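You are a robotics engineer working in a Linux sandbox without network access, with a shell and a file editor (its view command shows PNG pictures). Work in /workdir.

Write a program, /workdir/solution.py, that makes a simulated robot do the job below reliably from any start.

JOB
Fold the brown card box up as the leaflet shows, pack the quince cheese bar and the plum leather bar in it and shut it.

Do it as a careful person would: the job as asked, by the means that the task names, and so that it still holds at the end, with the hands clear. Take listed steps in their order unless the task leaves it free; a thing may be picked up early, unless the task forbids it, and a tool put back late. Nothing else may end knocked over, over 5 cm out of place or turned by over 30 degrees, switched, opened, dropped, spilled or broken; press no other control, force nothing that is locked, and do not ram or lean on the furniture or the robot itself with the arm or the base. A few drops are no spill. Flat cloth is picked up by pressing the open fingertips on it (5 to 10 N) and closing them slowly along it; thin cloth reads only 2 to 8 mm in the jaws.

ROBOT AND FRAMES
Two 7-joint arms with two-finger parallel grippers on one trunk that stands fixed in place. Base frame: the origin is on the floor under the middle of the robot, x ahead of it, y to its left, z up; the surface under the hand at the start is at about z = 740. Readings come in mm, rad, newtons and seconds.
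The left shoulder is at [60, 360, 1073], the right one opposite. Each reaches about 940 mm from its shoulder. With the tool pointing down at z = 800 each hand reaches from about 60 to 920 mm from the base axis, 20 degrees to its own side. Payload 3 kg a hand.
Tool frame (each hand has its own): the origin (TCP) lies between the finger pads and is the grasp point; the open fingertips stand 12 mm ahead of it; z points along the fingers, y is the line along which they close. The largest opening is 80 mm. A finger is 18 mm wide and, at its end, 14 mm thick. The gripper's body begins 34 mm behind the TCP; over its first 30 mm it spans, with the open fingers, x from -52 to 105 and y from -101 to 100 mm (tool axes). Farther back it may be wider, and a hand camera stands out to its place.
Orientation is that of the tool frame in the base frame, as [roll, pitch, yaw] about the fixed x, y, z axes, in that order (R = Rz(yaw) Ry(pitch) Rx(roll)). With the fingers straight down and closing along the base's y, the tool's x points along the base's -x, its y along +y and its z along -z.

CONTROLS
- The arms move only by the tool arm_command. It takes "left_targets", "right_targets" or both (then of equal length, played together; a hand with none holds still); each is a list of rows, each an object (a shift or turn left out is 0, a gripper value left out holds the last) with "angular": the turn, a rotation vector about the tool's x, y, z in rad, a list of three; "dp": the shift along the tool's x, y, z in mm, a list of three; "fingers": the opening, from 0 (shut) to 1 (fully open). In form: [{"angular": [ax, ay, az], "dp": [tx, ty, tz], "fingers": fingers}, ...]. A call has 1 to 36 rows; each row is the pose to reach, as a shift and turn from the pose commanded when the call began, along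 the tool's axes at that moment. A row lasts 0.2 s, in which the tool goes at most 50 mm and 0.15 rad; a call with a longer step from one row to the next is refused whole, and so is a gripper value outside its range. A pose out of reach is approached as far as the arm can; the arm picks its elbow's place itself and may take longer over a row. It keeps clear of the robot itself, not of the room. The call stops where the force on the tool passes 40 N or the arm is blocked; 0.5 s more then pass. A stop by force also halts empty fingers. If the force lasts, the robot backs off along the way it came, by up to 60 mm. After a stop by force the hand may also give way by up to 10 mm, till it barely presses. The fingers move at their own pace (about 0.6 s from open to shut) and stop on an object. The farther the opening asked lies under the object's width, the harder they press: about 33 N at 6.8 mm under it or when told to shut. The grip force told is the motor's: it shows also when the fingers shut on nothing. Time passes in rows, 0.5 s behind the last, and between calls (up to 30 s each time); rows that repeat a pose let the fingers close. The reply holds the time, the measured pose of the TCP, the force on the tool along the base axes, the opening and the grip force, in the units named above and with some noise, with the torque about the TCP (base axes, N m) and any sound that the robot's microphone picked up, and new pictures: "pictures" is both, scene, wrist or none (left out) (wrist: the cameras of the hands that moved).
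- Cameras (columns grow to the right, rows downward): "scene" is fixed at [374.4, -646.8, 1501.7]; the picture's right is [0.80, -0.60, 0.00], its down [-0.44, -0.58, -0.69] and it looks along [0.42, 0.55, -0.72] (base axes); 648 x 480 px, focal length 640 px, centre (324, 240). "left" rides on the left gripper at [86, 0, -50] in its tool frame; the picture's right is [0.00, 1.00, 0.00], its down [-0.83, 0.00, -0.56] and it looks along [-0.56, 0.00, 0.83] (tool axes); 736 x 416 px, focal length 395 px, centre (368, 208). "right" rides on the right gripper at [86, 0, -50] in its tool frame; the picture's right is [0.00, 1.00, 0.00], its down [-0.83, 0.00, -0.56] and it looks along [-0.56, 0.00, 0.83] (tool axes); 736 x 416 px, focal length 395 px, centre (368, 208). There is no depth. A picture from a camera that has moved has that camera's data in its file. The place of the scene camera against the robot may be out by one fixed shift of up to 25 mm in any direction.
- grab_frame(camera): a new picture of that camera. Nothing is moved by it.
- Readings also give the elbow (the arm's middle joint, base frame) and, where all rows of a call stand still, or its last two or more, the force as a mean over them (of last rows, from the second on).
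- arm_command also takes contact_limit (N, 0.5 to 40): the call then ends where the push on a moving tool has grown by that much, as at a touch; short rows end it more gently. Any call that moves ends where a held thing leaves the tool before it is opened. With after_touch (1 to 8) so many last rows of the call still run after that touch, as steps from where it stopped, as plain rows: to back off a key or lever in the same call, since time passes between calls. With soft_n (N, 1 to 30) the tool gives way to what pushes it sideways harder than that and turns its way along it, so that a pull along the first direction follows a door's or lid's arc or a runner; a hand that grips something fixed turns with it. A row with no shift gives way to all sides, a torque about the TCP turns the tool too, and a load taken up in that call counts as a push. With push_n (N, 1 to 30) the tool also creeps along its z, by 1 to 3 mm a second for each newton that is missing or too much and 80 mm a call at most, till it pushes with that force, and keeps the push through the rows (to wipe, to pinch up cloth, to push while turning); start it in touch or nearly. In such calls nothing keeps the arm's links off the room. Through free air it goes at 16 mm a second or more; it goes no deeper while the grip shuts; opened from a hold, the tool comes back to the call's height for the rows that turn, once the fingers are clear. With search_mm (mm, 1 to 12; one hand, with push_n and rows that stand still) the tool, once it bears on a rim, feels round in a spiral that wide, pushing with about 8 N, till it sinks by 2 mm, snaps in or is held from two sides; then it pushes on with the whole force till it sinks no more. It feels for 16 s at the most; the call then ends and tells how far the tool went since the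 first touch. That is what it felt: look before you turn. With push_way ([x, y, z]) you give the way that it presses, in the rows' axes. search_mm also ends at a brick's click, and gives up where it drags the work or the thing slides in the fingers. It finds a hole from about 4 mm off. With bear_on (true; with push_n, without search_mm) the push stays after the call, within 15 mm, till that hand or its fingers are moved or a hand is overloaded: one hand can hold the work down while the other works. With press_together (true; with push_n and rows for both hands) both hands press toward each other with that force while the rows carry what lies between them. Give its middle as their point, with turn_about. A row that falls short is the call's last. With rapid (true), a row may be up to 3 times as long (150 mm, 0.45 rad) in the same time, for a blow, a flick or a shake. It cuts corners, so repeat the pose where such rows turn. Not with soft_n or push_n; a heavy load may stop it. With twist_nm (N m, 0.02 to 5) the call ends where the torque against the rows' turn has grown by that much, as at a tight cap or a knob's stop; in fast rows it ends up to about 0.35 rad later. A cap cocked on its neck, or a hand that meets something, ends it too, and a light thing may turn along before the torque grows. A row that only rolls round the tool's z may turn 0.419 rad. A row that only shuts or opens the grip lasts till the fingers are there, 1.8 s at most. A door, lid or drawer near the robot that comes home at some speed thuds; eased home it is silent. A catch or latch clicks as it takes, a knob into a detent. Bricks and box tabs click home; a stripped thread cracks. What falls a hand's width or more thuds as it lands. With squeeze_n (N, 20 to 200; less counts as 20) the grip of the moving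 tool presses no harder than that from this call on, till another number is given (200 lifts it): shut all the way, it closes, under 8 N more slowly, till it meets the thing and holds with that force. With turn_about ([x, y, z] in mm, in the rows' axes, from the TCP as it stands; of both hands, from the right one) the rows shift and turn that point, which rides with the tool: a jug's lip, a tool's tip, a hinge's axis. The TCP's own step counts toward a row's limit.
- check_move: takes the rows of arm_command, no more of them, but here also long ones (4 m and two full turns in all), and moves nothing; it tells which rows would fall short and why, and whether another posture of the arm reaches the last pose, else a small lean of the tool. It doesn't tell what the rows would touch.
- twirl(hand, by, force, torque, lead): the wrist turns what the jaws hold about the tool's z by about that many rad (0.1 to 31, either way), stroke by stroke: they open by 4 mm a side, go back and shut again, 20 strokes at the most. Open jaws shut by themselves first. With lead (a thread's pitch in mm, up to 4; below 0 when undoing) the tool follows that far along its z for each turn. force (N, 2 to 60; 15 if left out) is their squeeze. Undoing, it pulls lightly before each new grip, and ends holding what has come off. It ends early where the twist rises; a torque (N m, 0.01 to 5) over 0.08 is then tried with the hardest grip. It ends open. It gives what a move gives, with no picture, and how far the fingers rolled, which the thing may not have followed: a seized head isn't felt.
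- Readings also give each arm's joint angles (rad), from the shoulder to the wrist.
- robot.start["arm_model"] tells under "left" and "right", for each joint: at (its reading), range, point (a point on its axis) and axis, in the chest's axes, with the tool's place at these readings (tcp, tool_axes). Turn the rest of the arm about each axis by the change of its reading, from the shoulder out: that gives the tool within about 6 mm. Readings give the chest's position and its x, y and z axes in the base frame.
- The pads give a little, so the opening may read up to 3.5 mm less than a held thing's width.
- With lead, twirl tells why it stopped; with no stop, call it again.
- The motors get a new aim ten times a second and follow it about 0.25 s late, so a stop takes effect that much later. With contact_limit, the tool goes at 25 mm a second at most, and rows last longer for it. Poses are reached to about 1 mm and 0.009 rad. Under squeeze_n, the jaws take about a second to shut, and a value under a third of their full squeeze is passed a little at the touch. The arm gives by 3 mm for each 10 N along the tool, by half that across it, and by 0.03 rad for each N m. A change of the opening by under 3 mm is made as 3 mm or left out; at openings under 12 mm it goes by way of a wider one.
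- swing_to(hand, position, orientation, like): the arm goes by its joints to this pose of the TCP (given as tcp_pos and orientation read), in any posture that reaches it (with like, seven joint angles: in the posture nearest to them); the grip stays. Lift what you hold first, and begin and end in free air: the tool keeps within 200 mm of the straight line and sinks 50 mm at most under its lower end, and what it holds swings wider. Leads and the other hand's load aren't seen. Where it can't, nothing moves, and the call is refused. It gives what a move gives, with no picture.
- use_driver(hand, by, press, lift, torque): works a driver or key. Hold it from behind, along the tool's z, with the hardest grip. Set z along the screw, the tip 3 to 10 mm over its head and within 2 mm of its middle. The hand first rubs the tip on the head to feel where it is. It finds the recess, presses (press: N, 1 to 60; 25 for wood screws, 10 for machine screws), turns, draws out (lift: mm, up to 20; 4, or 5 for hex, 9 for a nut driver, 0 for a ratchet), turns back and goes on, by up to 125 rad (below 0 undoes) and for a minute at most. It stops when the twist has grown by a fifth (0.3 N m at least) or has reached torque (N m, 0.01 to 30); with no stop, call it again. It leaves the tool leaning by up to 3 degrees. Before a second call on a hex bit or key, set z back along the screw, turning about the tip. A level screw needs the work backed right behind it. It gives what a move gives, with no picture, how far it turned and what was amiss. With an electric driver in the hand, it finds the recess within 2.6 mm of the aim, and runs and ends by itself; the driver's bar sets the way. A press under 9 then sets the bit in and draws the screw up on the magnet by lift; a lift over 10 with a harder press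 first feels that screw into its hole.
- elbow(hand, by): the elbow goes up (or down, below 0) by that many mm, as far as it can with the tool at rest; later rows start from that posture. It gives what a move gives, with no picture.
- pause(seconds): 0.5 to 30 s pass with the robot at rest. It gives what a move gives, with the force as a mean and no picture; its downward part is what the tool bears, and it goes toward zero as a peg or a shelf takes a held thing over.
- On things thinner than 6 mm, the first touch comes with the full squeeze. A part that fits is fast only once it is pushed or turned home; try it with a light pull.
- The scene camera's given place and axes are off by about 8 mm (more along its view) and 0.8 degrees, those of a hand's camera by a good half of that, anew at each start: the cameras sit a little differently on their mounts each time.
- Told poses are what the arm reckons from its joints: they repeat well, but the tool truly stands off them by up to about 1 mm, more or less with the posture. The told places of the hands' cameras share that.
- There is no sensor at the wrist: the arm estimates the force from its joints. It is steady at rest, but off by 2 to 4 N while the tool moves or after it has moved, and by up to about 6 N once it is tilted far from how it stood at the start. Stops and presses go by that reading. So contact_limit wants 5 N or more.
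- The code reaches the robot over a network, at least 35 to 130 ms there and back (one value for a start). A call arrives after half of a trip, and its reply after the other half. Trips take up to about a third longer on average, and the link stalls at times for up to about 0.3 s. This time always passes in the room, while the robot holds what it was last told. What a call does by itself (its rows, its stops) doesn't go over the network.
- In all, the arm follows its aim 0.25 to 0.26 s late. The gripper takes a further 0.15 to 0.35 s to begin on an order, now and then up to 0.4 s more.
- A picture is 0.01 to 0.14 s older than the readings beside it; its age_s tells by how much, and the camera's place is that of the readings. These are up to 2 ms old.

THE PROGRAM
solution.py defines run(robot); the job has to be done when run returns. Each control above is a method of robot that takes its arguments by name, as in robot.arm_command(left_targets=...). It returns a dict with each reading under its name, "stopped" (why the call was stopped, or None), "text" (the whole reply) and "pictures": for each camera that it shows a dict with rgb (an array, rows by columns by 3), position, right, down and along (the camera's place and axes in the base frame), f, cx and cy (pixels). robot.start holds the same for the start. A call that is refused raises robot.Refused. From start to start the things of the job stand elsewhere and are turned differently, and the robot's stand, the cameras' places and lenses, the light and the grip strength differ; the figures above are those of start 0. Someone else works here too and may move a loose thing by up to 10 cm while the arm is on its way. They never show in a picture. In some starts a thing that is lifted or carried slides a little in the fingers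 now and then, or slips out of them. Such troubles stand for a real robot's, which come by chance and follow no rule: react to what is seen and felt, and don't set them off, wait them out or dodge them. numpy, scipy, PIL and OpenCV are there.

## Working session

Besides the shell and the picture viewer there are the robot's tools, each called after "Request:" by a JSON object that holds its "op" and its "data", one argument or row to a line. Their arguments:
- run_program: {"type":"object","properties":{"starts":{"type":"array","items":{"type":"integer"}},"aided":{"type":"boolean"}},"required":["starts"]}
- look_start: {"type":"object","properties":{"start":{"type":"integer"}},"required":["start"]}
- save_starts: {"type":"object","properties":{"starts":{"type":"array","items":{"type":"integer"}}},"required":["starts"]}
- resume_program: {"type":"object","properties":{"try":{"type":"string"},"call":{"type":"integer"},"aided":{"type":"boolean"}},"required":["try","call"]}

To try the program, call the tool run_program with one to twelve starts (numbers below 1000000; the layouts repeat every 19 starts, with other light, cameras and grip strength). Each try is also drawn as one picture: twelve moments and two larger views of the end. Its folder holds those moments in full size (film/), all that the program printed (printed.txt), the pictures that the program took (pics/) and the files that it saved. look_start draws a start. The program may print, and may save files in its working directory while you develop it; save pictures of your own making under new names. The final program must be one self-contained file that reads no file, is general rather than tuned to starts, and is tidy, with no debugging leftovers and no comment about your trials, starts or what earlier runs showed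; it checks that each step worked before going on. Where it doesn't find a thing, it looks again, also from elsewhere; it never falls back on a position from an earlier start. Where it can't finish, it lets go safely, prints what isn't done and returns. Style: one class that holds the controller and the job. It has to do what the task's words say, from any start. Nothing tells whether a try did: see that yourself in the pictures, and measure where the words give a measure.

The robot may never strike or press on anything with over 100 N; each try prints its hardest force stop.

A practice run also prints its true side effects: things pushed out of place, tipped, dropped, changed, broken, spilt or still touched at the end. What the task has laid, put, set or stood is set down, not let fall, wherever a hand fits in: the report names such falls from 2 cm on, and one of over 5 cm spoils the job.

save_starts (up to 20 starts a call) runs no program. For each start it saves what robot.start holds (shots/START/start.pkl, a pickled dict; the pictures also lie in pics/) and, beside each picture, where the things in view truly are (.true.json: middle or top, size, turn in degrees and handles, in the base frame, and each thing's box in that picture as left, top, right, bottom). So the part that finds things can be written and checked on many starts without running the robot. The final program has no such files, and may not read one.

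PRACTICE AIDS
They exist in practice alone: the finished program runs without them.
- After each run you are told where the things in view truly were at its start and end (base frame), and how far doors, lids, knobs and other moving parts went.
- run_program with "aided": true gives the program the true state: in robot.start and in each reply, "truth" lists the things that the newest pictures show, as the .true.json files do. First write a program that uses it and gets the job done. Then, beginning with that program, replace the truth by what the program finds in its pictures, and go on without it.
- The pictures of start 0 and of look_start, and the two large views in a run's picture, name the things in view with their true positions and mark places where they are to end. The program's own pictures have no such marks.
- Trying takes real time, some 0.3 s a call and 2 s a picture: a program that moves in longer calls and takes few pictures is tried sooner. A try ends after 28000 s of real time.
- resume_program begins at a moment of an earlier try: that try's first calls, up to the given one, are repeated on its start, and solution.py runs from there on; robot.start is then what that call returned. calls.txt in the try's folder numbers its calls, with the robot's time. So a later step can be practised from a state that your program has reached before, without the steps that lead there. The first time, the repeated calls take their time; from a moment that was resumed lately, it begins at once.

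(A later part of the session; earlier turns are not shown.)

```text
truly, at the start (base frame, mm): brown card box middle [715.0, -208.0, 741.0], turned 172.0 degrees; quince cheese bar middle [609.0, 120.0, 750.0], turned 79.0 degrees; brown card box inside top [715.0, -210.0, 743.0], turned 172.0 degrees; plum leather bar middle [769.0, 155.0, 750.0], turned 141.0 degrees; brown card box right side middle [601.0, -191.0, 741.0], turned to 0.0 degrees (shut 90.0, open 0.0); brown card box right back ear middle [585.0, -301.0, 741.0], turned to 0.0 degrees (shut 90.0, open 0.0); brown card box back wall middle [699.0, -318.0, 741.0], turned to -0.0 degrees (shut 90.0, open 0.0); brown card box right front ear middle [617.0, -80.0, 741.0], turned to -0.0 degrees (shut 90.0, open 0.0); brown card box right lid wing middle [579.0, -410.0, 741.0], turned to 0.0 degrees (shut 90.0, open 0.0); brown card box lid middle [684.0, -422.0, 741.0], turned to 0.0 degrees (shut 90.0, open 0.0); brown card box front wall middle [731.0, -99.0, 741.0], turned to -0.0 degrees (shut 90.0, open 0.0); brown card box wall top middle [735.0, -71.0, 741.0], turned to -0.0 degrees (shut 90.0, open 0.0); brown card box inner wall middle [739.0, -45.0, 741.0], turned to 0.0 degrees (shut 90.0, open 0.0); brown card box left side middle [830.0, -225.0, 741.0], turned to 0.0 degrees (shut 90.0, open 0.0); brown card box left back ear middle [813.0, -334.0, 741.0], turned to 0.0 degrees (shut 90.0, open 0.0); brown card box lid flap middle [669.0, -522.0, 741.0], turned to 0.0 degrees (shut 90.0, open 0.0)
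truly, at the end (base frame, mm): brown card box middle [597.0, -74.0, 742.0], turned -2.0 degrees; brown card box inside top [597.0, -72.0, 743.0], turned -2.0 degrees; plum leather bar middle [785.0, 327.0, 750.0], turned 90.0 degrees; brown card box wall top middle [593.0, -190.0, 783.0], turned to 43.4 degrees (shut 90.0, open 0.0); brown card box inner wall middle [594.0, -167.0, 792.0], turned to 70.4 degrees (shut 90.0, open 0.0); brown card box front wall middle [594.0, -176.0, 761.0], turned to 52.0 degrees (shut 90.0, open 0.0); brown card box right front ear middle [657.0, -161.0, 766.0], turned to 86.0 degrees (shut 90.0, open 0.0); brown card box left front ear middle [531.0, -157.0, 766.0], turned to 86.1 degrees (shut 90.0, open 0.0); brown card box lid middle [603.0, 142.0, 742.0], turned to -0.1 degrees (shut 90.0, open 0.0); brown card box left lid wing middle [497.0, 148.0, 742.0], turned to 0.1 degrees (shut 90.0, open 0.0); brown card box right lid wing middle [709.0, 142.0, 742.0], turned to 0.2 degrees (shut 90.0, open 0.0); brown card box right side middle [689.0, -77.0, 766.0], turned to 88.3 degrees (shut 90.0, open 0.0); brown card box left side middle [504.0, -71.0, 766.0], turned to 88.3 degrees (shut 90.0, open 0.0)
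truly, parts that move: brown card box right side turns from 90 (shut) to 0 (open) degrees: 0 at the start, 0 to 150.9 on the way, 88.3 at the end; brown card box right back ear turns from 90 (shut) to 0 (open) degrees: 0 at the start, -45.4 to 147.2 on the way, 83.2 at the end; brown card box back wall turns from 90 (shut) to 0 (open) degrees: -0 at the start, -1.8 to 2.8 on the way, 0.1 at the end; brown card box right front ear turns from 90 (shut) to 0 (open) degrees: -0 at the start, -45.5 to 147.1 on the way, 86 at the end; brown card box right lid wing turns from 90 (shut) to 0 (open) degrees: 0 at the start, 0 to 0.3 on the way, 0.2 at the end; brown card box lid turns from 90 (shut) to 0 (open) degrees: 0 at the start, -0.1 to 1.5 on the way, -0.1 at the end; brown card box front wall turns from 90 (shut) to 0 (open) degrees: -0 at the start, -1.2 to 90.7 on the way, 52 at the end; brown card box wall top turns from 90 (shut) to 0 (open) degrees: -0 at the start, -0.1 to 78.1 on the way, 43.4 at the end
Moving the plum leather bar: the left hand was stopped: stopped in row 6 (left hand): the held thing left the tool; the commanded pose is now the measured one
While a side does not stand: the right hand was stopped: stopped in row 32 (right hand): the force on the tool passed its limit at 40 N (the readings are from after the stop); the commanded pose is now the measured one
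While the ears are not folded in: the left hand was stopped: stopped in row 4 (right hand): the force on the tool passed its limit at 45 N (the readings are from after the stop); the commanded pose is now the measured one
Given up: the front wall is not locked. Not done: folding the tray, folding the lid, packing and shutting

start 1462: the program ran to its end; ended at 828 s after 373 calls; force stops 1, the hardest at 40 N; side effects: none; picture: runs/054_start1462/film.png
truly, at the start (base frame, mm): brown card box middle [664.0, -221.0, 741.0], turned 171.0 degrees; quince cheese bar middle [731.0, 35.0, 750.0], turned 176.0 degrees; brown card box inside top [663.0, -223.0, 743.0], turned 171.0 degrees; plum leather bar middle [650.0, 201.0, 750.0], turned 143.0 degrees; brown card box right side middle [549.0, -203.0, 741.0], turned to 0.0 degrees (shut 90.0, open 0.0); brown card box right back ear middle [533.0, -312.0, 741.0], turned to 0.0 degrees (shut 90.0, open 0.0); brown card box back wall middle [647.0, -331.0, 741.0], turned to -0.0 degrees (shut 90.0, open 0.0); brown card box right front ear middle [567.0, -92.0, 741.0], turned to -0.0 degrees (shut 90.0, open 0.0); brown card box front wall middle [681.0, -112.0, 741.0], turned to -0.0 degrees (shut 90.0, open 0.0); brown card box right lid wing middle [525.0, -422.0, 741.0], turned to 0.0 degrees (shut 90.0, open 0.0); brown card box lid middle [630.0, -435.0, 741.0], turned to -0.0 degrees (shut 90.0, open 0.0); brown card box left side middle [778.0, -239.0, 741.0], turned to 0.0 degrees (shut 90.0, open 0.0); brown card box wall top middle [685.0, -85.0, 741.0], turned to -0.0 degrees (shut 90.0, open 0.0); brown card box left back ear middle [761.0, -348.0, 741.0], turned to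 0.0 degrees (shut 90.0, open 0.0); brown card box inner wall middle [689.0, -58.0, 741.0], turned to 0.0 degrees (shut 90.0, open 0.0); brown card box left front ear middle [795.0, -128.0, 741.0], turned to -0.0 degrees (shut 90.0, open 0.0)
truly, at the end (base frame, mm): brown card box wall top middle [614.0, 281.0, 790.0], turned to 80.8 degrees (shut 90.0, open 0.0); brown card box front wall middle [614.0, 284.0, 766.0], turned to 89.5 degrees (shut 90.0, open 0.0); brown card box inner wall middle [614.0, 277.0, 767.0], turned to 98.2 degrees (shut 90.0, open 0.0); brown card box lid flap middle [614.0, 272.0, 767.0], turned to 86.3 degrees (shut 90.0, open 0.0); brown card box lid middle [614.0, 190.0, 788.0], turned to 93.4 degrees (shut 90.0, open 0.0); brown card box right lid wing middle [527.0, 193.0, 769.0], turned to 91.9 degrees (shut 90.0, open 0.0); brown card box right side middle [522.0, 197.0, 766.0], turned to 89.4 degrees (shut 90.0, open 0.0); brown card box left side middle [706.0, 197.0, 766.0], turned to 89.5 degrees (shut 90.0, open 0.0); brown card box back wall middle [614.0, 109.0, 766.0], turned to 87.5 degrees (shut 90.0, open 0.0)
truly, parts that move: brown card box right side turns from 90 (shut) to 0 (open) degrees: 0 at the start, 0 to 150 on the way, 89.4 at the end; brown card box right back ear turns from 90 (shut) to 0 (open) degrees: 0 at the start, -42 to 147 on the way, 89.4 at the end; brown card box back wall turns from 90 (shut) to 0 (open) degrees: -0 at the start, -1 to 90.5 on the way, 87.5 at the end; brown card box right front ear turns from 90 (shut) to 0 (open) degrees: -0 at the start, -42.1 to 147.3 on the way, 89.6 at the end; brown card box front wall turns from 90 (shut) to 0 (open) degrees: -0 at the start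, -0.3 to 90.7 on the way, 89.5 at the end; brown card box right lid wing turns from 90 (shut) to 0 (open) degrees: 0 at the start, 0 to 155.2 on the way, 91.9 at the end; brown card box lid turns from 90 (shut) to 0 (open) degrees: -0 at the start, -2.3 to 93.4 on the way, 93.4 at the end; brown card box left side turns from 90 (shut) to 0 (open) degrees: 0 at the start, 0 to 146 on the way, 89.5 at the end
While a side does not stand: the right hand was stopped: stopped in row 33 (right hand): the force on the tool passed its limit at 40 N (the readings are from after the stop); the commanded pose is now the measured one
The box is folded, packed and shut.

start 1480: the program ran to its end; ended at 777 s after 370 calls; force stops 0; side effects: none; picture: runs/054_start1480/film.png
truly, at the start (base frame, mm): brown card box middle [696.0, -177.0, 741.0], turned 179.0 degrees; quince cheese bar middle [634.0, 200.0, 750.0], turned 52.0 degrees; brown card box inside top [696.0, -179.0, 743.0], turned 179.0 degrees; plum leather bar middle [783.0, 110.0, 750.0], turned 42.0 degrees; brown card box right side middle [580.0, -175.0, 741.0], turned to 0.0 degrees (shut 90.0, open 0.0); brown card box right back ear middle [578.0, -285.0, 741.0], turned to 0.0 degrees (shut 90.0, open 0.0); brown card box right front ear middle [583.0, -63.0, 741.0], turned to -0.0 degrees (shut 90.0, open 0.0); brown card box inner wall middle [699.0, -12.0, 741.0], turned to 0.0 degrees (shut 90.0, open 0.0); brown card box back wall middle [694.0, -288.0, 741.0], turned to -0.0 degrees (shut 90.0, open 0.0); brown card box right lid wing middle [586.0, -395.0, 741.0], turned to 0.0 degrees (shut 90.0, open 0.0); brown card box wall top middle [699.0, -39.0, 741.0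], turned to -0.0 degrees (shut 90.0, open 0.0); brown card box front wall middle [698.0, -66.0, 741.0], turned to -0.0 degrees (shut 90.0, open 0.0); brown card box lid middle [692.0, -393.0, 741.0], turned to 0.0 degrees (shut 90.0, open 0.0); brown card box left side middle [812.0, -180.0, 741.0], turned to 0.0 degrees (shut 90.0, open 0.0); brown card box left front ear middle [814.0, -67.0, 741.0], turned to -0.0 degrees (shut 90.0, open 0.0); brown card box left back ear middle [809.0, -290.0, 741.0], turned to 0.0 degrees (shut 90.0, open 0.0)
truly, at the end (base frame, mm): brown card box wall top middle [664.0, 283.0, 790.0], turned to 80.3 degrees (shut 90.0, open 0.0); brown card box front wall middle [664.0, 286.0, 766.0], turned to 89.5 degrees (shut 90.0, open 0.0); brown card box inner wall middle [664.0, 279.0, 767.0], turned to 98.7 degrees (shut 90.0, open 0.0); brown card box lid flap middle [664.0, 275.0, 768.0], turned to 87.0 degrees (shut 90.0, open 0.0); brown card box lid middle [664.0, 192.0, 789.0], turned to 92.8 degrees (shut 90.0, open 0.0); brown card box right lid wing middle [578.0, 195.0, 770.0], turned to 93.7 degrees (shut 90.0, open 0.0); brown card box right side middle [572.0, 199.0, 766.0], turned to 89.3 degrees (shut 90.0, open 0.0); brown card box left side middle [756.0, 200.0, 766.0], turned to 89.4 degrees (shut 90.0, open 0.0); brown card box back wall middle [664.0, 112.0, 766.0], turned to 87.8 degrees (shut 90.0, open 0.0)
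truly, parts that move: brown card box right side turns from 90 (shut) to 0 (open) degrees: 0 at the start, 0 to 145.9 on the way, 89.3 at the end; brown card box right back ear turns from 90 (shut) to 0 (open) degrees: 0 at the start, -27.1 to 146.9 on the way, 89.4 at the end; brown card box right front ear turns from 90 (shut) to 0 (open) degrees: -0 at the start, -27.2 to 147.2 on the way, 89.6 at the end; brown card box inner wall turns from 90 (shut) to 0 (open) degrees: 0 at the start, 0 to 110.6 on the way, 98.7 at the end; brown card box back wall turns from 90 (shut) to 0 (open) degrees: -0 at the start, -0.8 to 90.5 on the way, 87.8 at the end; brown card box right lid wing turns from 90 (shut) to 0 (open) degrees: 0 at the start, 0 to 157.8 on the way, 93.7 at the end; brown card box wall top turns from 90 (shut) to 0 (open) degrees: -0 at the start, -0.1 to 98 on the way, 80.3 at the end; brown card box front wall turns from 90 (shut) to 0 (open) degrees: -0 at the start, -1 to 90.8 on the way, 89.5 at the end
The box is folded, packed and shut.

start 1482: the program ran to its end; ended at 855 s after 397 calls; force stops 1, the hardest at 40 N; side effects: none; picture: runs/054_start1482/film.png
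truly, at the start (base frame, mm): brown card box middle [685.0, -94.0, 741.0], turned -155.0 degrees; quince cheese bar middle [622.0, 224.0, 750.0], turned 64.0 degrees; brown card box inside top [686.0, -95.0, 743.0], turned -155.0 degrees; plum leather bar middle [845.0, 185.0, 750.0], turned 88.0 degrees; brown card box right back ear middle [628.0, -243.0, 741.0], turned to 0.0 degrees (shut 90.0, open 0.0); brown card box right side middle [581.0, -143.0, 741.0], turned to 0.0 degrees (shut 90.0, open 0.0); brown card box back wall middle [733.0, -194.0, 741.0], turned to -0.0 degrees (shut 90.0, open 0.0); brown card box right lid wing middle [683.0, -337.0, 741.0], turned to 0.0 degrees (shut 90.0, open 0.0); brown card box lid middle [778.0, -289.0, 741.0], turned to 0.0 degrees (shut 90.0, open 0.0); brown card box right front ear middle [533.0, -41.0, 741.0], turned to -0.0 degrees (shut 90.0, open 0.0); brown card box front wall middle [638.0, 6.0, 741.0], turned to -0.0 degrees (shut 90.0, open 0.0); brown card box left back ear middle [837.0, -144.0, 741.0], turned to 0.0 degrees (shut 90.0, open 0.0); brown card box left side middle [790.0, -44.0, 741.0], turned to 0.0 degrees (shut 90.0, open 0.0); brown card box wall top middle [626.0, 31.0, 741.0], turned to -0.0 degrees (shut 90.0, open 0.0); brown card box left lid wing middle [874.0, -247.0, 741.0], turned to 0.0 degrees (shut 90.0, open 0.0); brown card box lid flap middle [821.0, -381.0, 741.0], turned to 0.0 degrees (shut 90.0, open 0.0)
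truly, at the end (base frame, mm): brown card box wall top middle [608.0, 286.0, 790.0], turned to 82.7 degrees (shut 90.0, open 0.0); brown card box front wall middle [608.0, 289.0, 766.0], turned to 89.4 degrees (shut 90.0, open 0.0); brown card box inner wall middle [608.0, 282.0, 767.0], turned to 96.3 degrees (shut 90.0, open 0.0); brown card box lid flap middle [608.0, 278.0, 769.0], turned to 86.7 degrees (shut 90.0, open 0.0); brown card box lid middle [611.0, 195.0, 789.0], turned to 92.9 degrees (shut 90.0, open 0.0); brown card box right lid wing middle [525.0, 195.0, 770.0], turned to 93.2 degrees (shut 90.0, open 0.0); brown card box right side middle [519.0, 199.0, 766.0], turned to 89.3 degrees (shut 90.0, open 0.0); brown card box left side middle [703.0, 206.0, 766.0], turned to 89.3 degrees (shut 90.0, open 0.0); brown card box back wall middle [614.0, 115.0, 766.0], turned to 87.4 degrees (shut 90.0, open 0.0)
truly, parts that move: brown card box right back ear turns from 90 (shut) to 0 (open) degrees: 0 at the start, -53.1 to 146.9 on the way, 89.5 at the end; brown card box right side turns from 90 (shut) to 0 (open) degrees: 0 at the start, 0 to 153 on the way, 89.3 at the end; brown card box back wall turns from 90 (shut) to 0 (open) degrees: -0 at the start, -0.2 to 90.5 on the way, 87.4 at the end; brown card box right lid wing turns from 90 (shut) to 0 (open) degrees: 0 at the start, 0 to 157.5 on the way, 93.2 at the end; brown card box lid turns from 90 (shut) to 0 (open) degrees: 0 at the start, -3.4 to 92.9 on the way, 92.9 at the end; brown card box right front ear turns from 90 (shut) to 0 (open) degrees: -0 at the start, -53.1 to 146.7 on the way, 89.6 at the end; brown card box front wall turns from 90 (shut) to 0 (open) degrees: -0 at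 the start, -2.1 to 90.7 on the way, 89.4 at the end; brown card box left back ear turns from 90 (shut) to 0 (open) degrees: 0 at the start, -31.7 to 146.8 on the way, 89.4 at the end
Moving the plum leather bar: the left hand was stopped: stopped in row 6 (left hand): the force on the tool changed by as much as was asked; the commanded pose now lies on the row's line, as far along as the tool got
The box is folded, packed and shut.

start 1504: the program ran to its end; ended at 809 s after 380 calls; force stops 1, the hardest at 40 N; side effects: none; picture: runs/054_start1504/film.png
truly, at the start (base frame, mm): brown card box middle [684.0, -155.0, 741.0], turned 155.0 degrees; quince cheese bar middle [582.0, 165.0, 750.0], turned 53.0 degrees; brown card box inside top [684.0, -156.0, 743.0], turned 155.0 degrees; plum leather bar middle [766.0, 89.0, 750.0], turned 106.0 degrees; brown card box right lid wing middle [495.0, -309.0, 741.0], turned to 0.0 degrees (shut 90.0, open 0.0); brown card box right back ear middle [533.0, -205.0, 741.0], turned to 0.0 degrees (shut 90.0, open 0.0); brown card box right front ear middle [628.0, -4.0, 741.0], turned to -0.0 degrees (shut 90.0, open 0.0); brown card box lid middle [592.0, -351.0, 741.0], turned to -0.0 degrees (shut 90.0, open 0.0); brown card box back wall middle [637.0, -255.0, 741.0], turned to -0.0 degrees (shut 90.0, open 0.0); brown card box right side middle [580.0, -106.0, 741.0], turned to 0.0 degrees (shut 90.0, open 0.0); brown card box lid flap middle [549.0, -442.0, 741.0], turned to 0.0 degrees (shut 90.0, open 0.0); brown card box inner wall middle [755.0, -6.0, 741.0], turned to 0.0 degrees (shut 90.0, open 0.0); brown card box wall top middle [743.0, -30.0, 741.0], turned to -0.0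 degrees (shut 90.0, open 0.0); brown card box front wall middle [732.0, -55.0, 741.0], turned to -0.0 degrees (shut 90.0, open 0.0); brown card box left lid wing middle [687.0, -398.0, 741.0], turned to 0.0 degrees (shut 90.0, open 0.0); brown card box left back ear middle [742.0, -304.0, 741.0], turned to 0.0 degrees (shut 90.0, open 0.0)
truly, at the end (base frame, mm): brown card box wall top middle [611.0, 285.0, 790.0], turned to 81.8 degrees (shut 90.0, open 0.0); brown card box front wall middle [611.0, 288.0, 766.0], turned to 89.5 degrees (shut 90.0, open 0.0); brown card box inner wall middle [612.0, 281.0, 767.0], turned to 97.2 degrees (shut 90.0, open 0.0); brown card box lid flap middle [612.0, 277.0, 768.0], turned to 87.3 degrees (shut 90.0, open 0.0); brown card box lid middle [613.0, 195.0, 789.0], turned to 92.5 degrees (shut 90.0, open 0.0); brown card box right lid wing middle [527.0, 196.0, 770.0], turned to 90.9 degrees (shut 90.0, open 0.0); brown card box right side middle [522.0, 200.0, 766.0], turned to 89.2 degrees (shut 90.0, open 0.0); brown card box left lid wing middle [700.0, 200.0, 770.0], turned to 91.1 degrees (shut 90.0, open 0.0); brown card box left side middle [705.0, 204.0, 766.0], turned to 89.4 degrees (shut 90.0, open 0.0); brown card box back wall middle [615.0, 114.0, 766.0], turned to 88.0 degrees (shut 90.0, open 0.0)
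truly, parts that move: brown card box right lid wing turns from 90 (shut) to 0 (open) degrees: 0 at the start, 0 to 153.5 on the way, 90.9 at the end; brown card box right back ear turns from 90 (shut) to 0 (open) degrees: 0 at the start, -27.9 to 146.8 on the way, 89.4 at the end; brown card box right front ear turns from 90 (shut) to 0 (open) degrees: -0 at the start, -27.9 to 146.9 on the way, 89.6 at the end; brown card box lid turns from 90 (shut) to 0 (open) degrees: -0 at the start, -2.3 to 92.5 on the way, 92.5 at the end; brown card box back wall turns from 90 (shut) to 0 (open) degrees: -0 at the start, -1.2 to 90.5 on the way, 88 at the end; brown card box right side turns from 90 (shut) to 0 (open) degrees: 0 at the start, 0 to 146.5 on the way, 89.2 at the end; brown card box lid flap turns from 90 (shut) to 0 (open) degrees: 0 at the start, 0 to 108.7 on the way, 87.3 at the end; brown card box inner wall turns from 90 (shut) to 0 (open) degrees: 0 at the start, 0 to 110 on the way, 97.2 at the end
While a side does not stand: the right hand was stopped: stopped in row 33 (right hand): the force on the tool passed its limit at 40 N (the readings are from after the stop); the commanded pose is now the measured one
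The box is folded, packed and shut.

start 1525: the program ran to its end; ended at 807 s after 373 calls; force stops 0; side effects: none; picture: runs/054_start1525/film.png
truly, at the start (base frame, mm): brown card box middle [702.0, -107.0, 741.0], turned 175.0 degrees; quince cheese bar middle [687.0, 233.0, 750.0], turned 85.0 degrees; brown card box inside top [702.0, -109.0, 743.0], turned 175.0 degrees; plum leather bar middle [808.0, 105.0, 750.0], turned -5.0 degrees; brown card box right back ear middle [577.0, -207.0, 741.0], turned to 0.0 degrees (shut 90.0, open 0.0); brown card box right lid wing middle [578.0, -317.0, 741.0], turned to 0.0 degrees (shut 90.0, open 0.0); brown card box back wall middle [692.0, -217.0, 741.0], turned to -0.0 degrees (shut 90.0, open 0.0); brown card box lid middle [683.0, -322.0, 741.0], turned to 0.0 degrees (shut 90.0, open 0.0); brown card box right side middle [586.0, -97.0, 741.0], turned to 0.0 degrees (shut 90.0, open 0.0); brown card box lid flap middle [675.0, -423.0, 741.0], turned to 0.0 degrees (shut 90.0, open 0.0); brown card box left back ear middle [807.0, -226.0, 741.0], turned to 0.0 degrees (shut 90.0, open 0.0); brown card box left lid wing middle [788.0, -334.0, 741.0], turned to 0.0 degrees (shut 90.0, open 0.0); brown card box left side middle [817.0, -117.0, 741.0], turned to 0.0 degrees (shut 90.0, open 0.0); brown card box right front ear middle [596.0, 15.0, 741.0], turned to -0.0 degrees (shut 90.0, open 0.0); brown card box front wall middle [711.0, 3.0, 741.0], turned to -0.0 degrees (shut 90.0, open 0.0); brown card box wall top middle [713.0, 31.0, 741.0], turned to -0.0 degrees (shut 90.0, open 0.0)
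truly, at the end (base frame, mm): brown card box inside top [612.0, 199.0, 743.0], turned -179.0 degrees; brown card box wall top middle [611.0, 284.0, 790.0], turned to 82.1 degrees (shut 90.0, open 0.0); brown card box front wall middle [610.0, 288.0, 766.0], turned to 89.4 degrees (shut 90.0, open 0.0); brown card box inner wall middle [611.0, 281.0, 767.0], turned to 97.0 degrees (shut 90.0, open 0.0); brown card box lid flap middle [611.0, 276.0, 767.0], turned to 86.1 degrees (shut 90.0, open 0.0); brown card box lid middle [612.0, 194.0, 788.0], turned to 93.6 degrees (shut 90.0, open 0.0); brown card box right lid wing middle [526.0, 195.0, 769.0], turned to 93.2 degrees (shut 90.0, open 0.0); brown card box right side middle [521.0, 199.0, 766.0], turned to 89.4 degrees (shut 90.0, open 0.0); brown card box left side middle [704.0, 203.0, 766.0], turned to 89.4 degrees (shut 90.0, open 0.0); brown card box back wall middle [614.0, 113.0, 766.0], turned to 87.4 degrees (shut 90.0, open 0.0)
truly, parts that move: brown card box right back ear turns from 90 (shut) to 0 (open) degrees: 0 at the start, -37.8 to 147 on the way, 89.4 at the end; brown card box right lid wing turns from 90 (shut) to 0 (open) degrees: 0 at the start, 0 to 157.5 on the way, 93.2 at the end; brown card box back wall turns from 90 (shut) to 0 (open) degrees: -0 at the start, -0.3 to 90.5 on the way, 87.4 at the end; brown card box lid turns from 90 (shut) to 0 (open) degrees: 0 at the start, -2.6 to 93.6 on the way, 93.6 at the end; brown card box right side turns from 90 (shut) to 0 (open) degrees: 0 at the start, 0 to 149 on the way, 89.4 at the end; brown card box lid flap turns from 90 (shut) to 0 (open) degrees: 0 at the start, -0.1 to 101.5 on the way, 86.1 at the end; brown card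 box left back ear turns from 90 (shut) to 0 (open) degrees: 0 at the start, -41 to 147 on the way, 89.4 at the end; brown card box left lid wing turns from 90 (shut) to 0 (open) degrees: 0 at the start, 0 to 160 on the way, 94.7 at the end
Moving the plum leather bar: the left hand was stopped: stopped in row 4 (left hand): the held thing left the tool; the commanded pose is now the measured one
The box is folded, packed and shut.

start 1552: the program ran to its end; ended at 806 s after 379 calls; force stops 0; side effects: none; picture: runs/054_start1552/film.png
truly, at the start (base frame, mm): brown card box middle [701.0, -147.0, 741.0], turned -174.0 degrees; quince cheese bar middle [667.0, 112.0, 750.0], turned 122.0 degrees; brown card box inside top [701.0, -149.0, 743.0], turned -174.0 degrees; plum leather bar middle [899.0, 167.0, 750.0], turned -5.0 degrees; brown card box right side middle [586.0, -160.0, 741.0], turned to 0.0 degrees (shut 90.0, open 0.0); brown card box right back ear middle [599.0, -270.0, 741.0], turned to 0.0 degrees (shut 90.0, open 0.0); brown card box right front ear middle [574.0, -49.0, 741.0], turned to -0.0 degrees (shut 90.0, open 0.0); brown card box back wall middle [713.0, -258.0, 741.0], turned to -0.0 degrees (shut 90.0, open 0.0); brown card box front wall middle [689.0, -37.0, 741.0], turned to -0.0 degrees (shut 90.0, open 0.0); brown card box right lid wing middle [621.0, -377.0, 741.0], turned to 0.0 degrees (shut 90.0, open 0.0); brown card box wall top middle [686.0, -10.0, 741.0], turned to -0.0 degrees (shut 90.0, open 0.0); brown card box inner wall middle [683.0, 17.0, 741.0], turned to 0.0 degrees (shut 90.0, open 0.0); brown card box lid middle [725.0, -362.0, 741.0], turned to 0.0 degrees (shut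 90.0, open 0.0); brown card box left side middle [816.0, -135.0, 741.0], turned to 0.0 degrees (shut 90.0, open 0.0); brown card box left back ear middle [828.0, -244.0, 741.0], turned to 0.0 degrees (shut 90.0, open 0.0); brown card box left front ear middle [804.0, -23.0, 741.0], turned to -0.0 degrees (shut 90.0, open 0.0)
truly, at the end (base frame, mm): brown card box wall top middle [663.0, 286.0, 790.0], turned to 82.7 degrees (shut 90.0, open 0.0); brown card box front wall middle [663.0, 289.0, 766.0], turned to 89.4 degrees (shut 90.0, open 0.0); brown card box inner wall middle [663.0, 282.0, 767.0], turned to 96.3 degrees (shut 90.0, open 0.0); brown card box lid flap middle [663.0, 279.0, 768.0], turned to 89.3 degrees (shut 90.0, open 0.0); brown card box lid middle [665.0, 198.0, 789.0], turned to 90.8 degrees (shut 90.0, open 0.0); brown card box right lid wing middle [579.0, 198.0, 770.0], turned to 94.4 degrees (shut 90.0, open 0.0); brown card box right side middle [573.0, 200.0, 766.0], turned to 89.2 degrees (shut 90.0, open 0.0); brown card box left lid wing middle [751.0, 203.0, 770.0], turned to 93.0 degrees (shut 90.0, open 0.0); brown card box left side middle [757.0, 205.0, 766.0], turned to 89.2 degrees (shut 90.0, open 0.0); brown card box back wall middle [667.0, 116.0, 766.0], turned to 89.8 degrees (shut 90.0, open 0.0)
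truly, parts that move: brown card box right side turns from 90 (shut) to 0 (open) degrees: 0 at the start, 0 to 147.3 on the way, 89.2 at the end; brown card box right back ear turns from 90 (shut) to 0 (open) degrees: 0 at the start, -30.4 to 147 on the way, 89.6 at the end; brown card box right front ear turns from 90 (shut) to 0 (open) degrees: -0 at the start, -30.5 to 146.5 on the way, 89.6 at the end; brown card box back wall turns from 90 (shut) to 0 (open) degrees: -0 at the start, -0.7 to 90.5 on the way, 89.8 at the end; brown card box front wall turns from 90 (shut) to 0 (open) degrees: -0 at the start, -1.8 to 90.7 on the way, 89.4 at the end; brown card box right lid wing turns from 90 (shut) to 0 (open) degrees: 0 at the start, 0 to 158.9 on the way, 94.4 at the end; brown card box wall top turns from 90 (shut) to 0 (open) degrees: -0 at the start, -0 to 96.9 on the way, 82.7 at the end; brown card box inner wall turns from 90 (shut) to 0 (open) degrees: 0 at the start, 0 to 109.5 on the way, 96.3 at the end
Moving the quince cheese bar: the left hand was stopped: stopped in row 4 (left hand): the held thing left the tool; the commanded pose is now the measured one
The box is folded, packed and shut.
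```

```bash
cd /workdir && cp -r src src_054 && cat runs/054_start1421/loud.txt | cut -c1-200 | tail -32; cat dev/tr.py
```

```text
ok c166 t361 ears are not folded in | e--=83 e+-=84
ok c177 t386 front wall raised | front=28
  !! 206 heard: click, click
  look 212 r t438 sh0.94 (64 -56 178.6) front=90 top=48 inner=26 err x-0.9 y3.4 yaw-0.4 front0.0 top-33.0 inner-72.2 BAD
ok c212 t438 front wall locked | front=90 top=81 inner=98 s-=90 e-+=90 s+=89 e++=90
ok c223 t462 back wall raised | back=31
ok c237 t495 lid lie flat | back=0
ok c254 t528 flap bent | flap=47
ok c269 t557 a wing bent | w+=51
ok c282 t599 a wing stand | w+=94
  look 285 r t603 sh1.00 (94 -126 -179.9) w-=0 err x-0.4 y4.2 yaw0.1 w--0.6 BAD
ok c298 t637 a wing bent | w-=50
  look 305 r t658 sh0.70 (88 84 0.8) w-=82 err x-5.7 y2.3 yaw0.8 w-2.0 BAD
ok c311 t679 a wing stand | w-=93
ok c313 t680 box ready for packing | 
ok c331 t705 box ready for packing | 
  look 350 l t732 sh0.96 (98 84 -0.4) back=1 lid=2 flap=18 err x0.8 y0.8 yaw-0.4 back-2.0 lid3.1 flap-28.4 BAD
  look 357 l t747 sh0.96 (91 190 -0.1) back=1 lid=2 flap=18 err x0.9 y1.0 yaw-0.1 back-2.3 lid3.4 flap-28.6 BAD
  look 384 r t811 sh0.81 (92 214 0.4)  err x-2.2 y6.1 yaw-0.6 BAD
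  look 401 l t846 sh0.88 (96 217 0.9) back=54 lid=45 flap=-27 err x1.2 y1.4 yaw-0.1 back3.0 lid-5.9 flap15.4 BAD
  !! 414 swing left
  look 415 l t882 sh0.89 (99 239 2.8) back=66 lid=37 flap=3 err x1.7 y-6.2 yaw-0.2 back14.0 lid-14.3 flap8.0 BAD
  !! 423 stopped in row 14 (right hand): the force on the tool passed its limit at 40 N (the readings are from after the stop); the commanded pose is now the measured one
  look 428 l t915 sh0.67 (101 282 8.1) back=74 lid=30 flap=7 err x3.6 y-12.5 yaw0.1 back22.1 lid-21.8 flap-6.5 BAD
  look 430 l t920 sh0.89 (100 287 8.2) back=68 lid=35 flap=9 err x2.8 y-8.1 yaw0.2 back16.6 lid-16.5 flap-4.9 BAD
  !! 438 stopped in row 14 (right hand): the force on the tool passed its limit at 40 N (the readings are from after the stop); the commanded pose is now the measured one
  look 443 l t953 sh0.57 (97 339 15.1) back=70 lid=33 flap=47 err x3.9 y-9.2 yaw0.1 back18.4 lid-18.2 flap32.9 BAD
  look 445 l t958 sh0.60 (102 321 15.0) back=92 lid=63 flap=53 err x9.4 y-27.3 yaw0.0 back41.1 lid11.7 flap38.8 BAD
  look 447 l t963 sh0.64 (99 334 15.0) back=76 lid=27 flap=11 err x6.2 y-13.7 yaw-0.0 back25.0 lid-24.7 flap-3.8 BAD
  look 449 l t968 sh0.71 (101 329 15.0) back=83 lid=19 flap=10 err x8.0 y-18.6 yaw-0.0 back31.7 lid-32.2 flap-4.4 BAD
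  look 451 l t973 sh0.49 (95 333 -75.0) back=94 lid=38 flap=12 err x1.9 y-15.1 yaw-90.0 back42.7 lid-13.4 flap-2.4 BAD
  look 453 l t978 sh0.74 (96 332 -75.0) back=54 lid=61 flap=10 err x2.8 y-16.1 yaw-90.0 back2.1 lid10.1 flap-4.2 BAD
"""tr.py RUN FROM TO : the trace, with only the angles that changed"""
import sys,re
d,a,b=sys.argv[1],int(sys.argv[2]),int(sys.argv[3]); last={}
for l in open(f'/workdir/runs/{d.replace("_","_start")}/trace.txt'):
    m=re.match(r'\s*(?:ok c|c|look |!! |bar )(\d+)',l)
    if m: n=int(m[1])
    elif not last: continue
    l=l.strip()
    if l.startswith('c'):
        now=dict(re.findall(r'(\S+)=(\S+)',l)); box=re.search(r'box\[(.*)\]',l); 
        if box: now['box']=box[1].replace('.0','').replace(' ','')
        head=re.sub(r' \S+=\S+','',l.split(' box[')[0]).replace(', ',',')
        l=head+' '+' '.join(f'{k}={v}' for k,v in now.items() if last.get(k)!=v)+''.join(f' {k}=0' for k in last if k not in now); last=now
    if a<=n<=b: print(l[:230])
```

```bash
cd /workdir && cat runs/054_start1441/loud.txt | cut -c1-200 | tail -32
```

```text
survey t27 edge 522 end 397 err 1.1 -1.3 -0.5
  !! 32 stopped in row 6 (left hand): the held thing left the tool; the commanded pose is now the measured one
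ok c70 t120 a side bent | s-=50
  !! 79 stopped in row 32 (right hand): the force on the tool passed its limit at 40 N (the readings are from after the stop); the commanded pose is now the measured one
ok c97 t186 a side stand | s-=89 e-+=-22 e--=-22
ok c112 t221 a side bent | s+=50
ok c138 t295 a side stand | s+=90 e++=-24 e+-=-24
ok c166 t354 ears are not folded in | e-+=84 s+=87 e++=84
  !! 184 stopped in row 4 (right hand): the force on the tool passed its limit at 45 N (the readings are from after the stop); the commanded pose is now the measured one
ok c191 t407 ears are not folded in | s-=82 e--=84 e+-=84
ok c202 t433 front wall raised | front=29
  !! 214 stopped in row 2 (right hand): the held thing left the tool; the commanded pose is now the measured one
  look 276 r t524 sh0.96 (69 -66 179.0) front=51 top=49 inner=56 err x0.1 y-0.4 yaw0.0 front-0.4 top5.3 inner-12.2 BAD
  !! 285 stopped in row 10 (right hand): the held thing left the tool; the commanded pose is now the measured one
  look 348 r t613 sh0.95 (70 -68 179.3) front=51 top=50 inner=56 err x0.2 y0.0 yaw0.3 front-0.5 top6.1 inner-12.9 BAD
  look 418 r t699 sh0.97 (70 -70 178.8) front=51 top=50 inner=56 err x-0.7 y0.2 yaw-0.2 front-0.5 top6.1 inner-13.3 BAD
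  !! 429 stopped in row 1 (left hand): the force on the tool passed its limit at 40 N (the readings are from after the stop); the commanded pose is now the measured one
  !! 489 swing left
  look 491 r t785 sh0.97 (72 -70 178.6) front=52 top=50 inner=56 err x-0.4 y0.2 yaw-0.4 front-0.3 top6.4 inner-13.3 BAD
  !! 502 stopped in row 1 (left hand): the force on the tool passed its limit at 40 N (the readings are from after the stop); the commanded pose is now the measured one
  look 563 r t876 sh0.97 (72 -70 178.8) front=51 top=50 inner=56 err x-0.2 y-0.5 yaw-0.2 front-0.5 top6.4 inner-13.8 BAD
  !! 627 stopped in row 1 (right hand): the held thing left the tool; the commanded pose is now the measured one
  look 635 r t964 sh0.96 (73 -73 178.6) front=52 top=50 inner=57 err x0.0 y-0.7 yaw-0.4 front0.0 top6.9 inner-13.6 BAD
  !! 655 stopped in row 1 (left hand): the force on the tool passed its limit at 40 N (the readings are from after the stop); the commanded pose is now the measured one
  look 707 r t1052 sh0.94 (74 -74 178.2) front=52 top=50 inner=57 err x-0.6 y-0.3 yaw0.2 front-0.3 top6.6 inner-13.8 BAD
```

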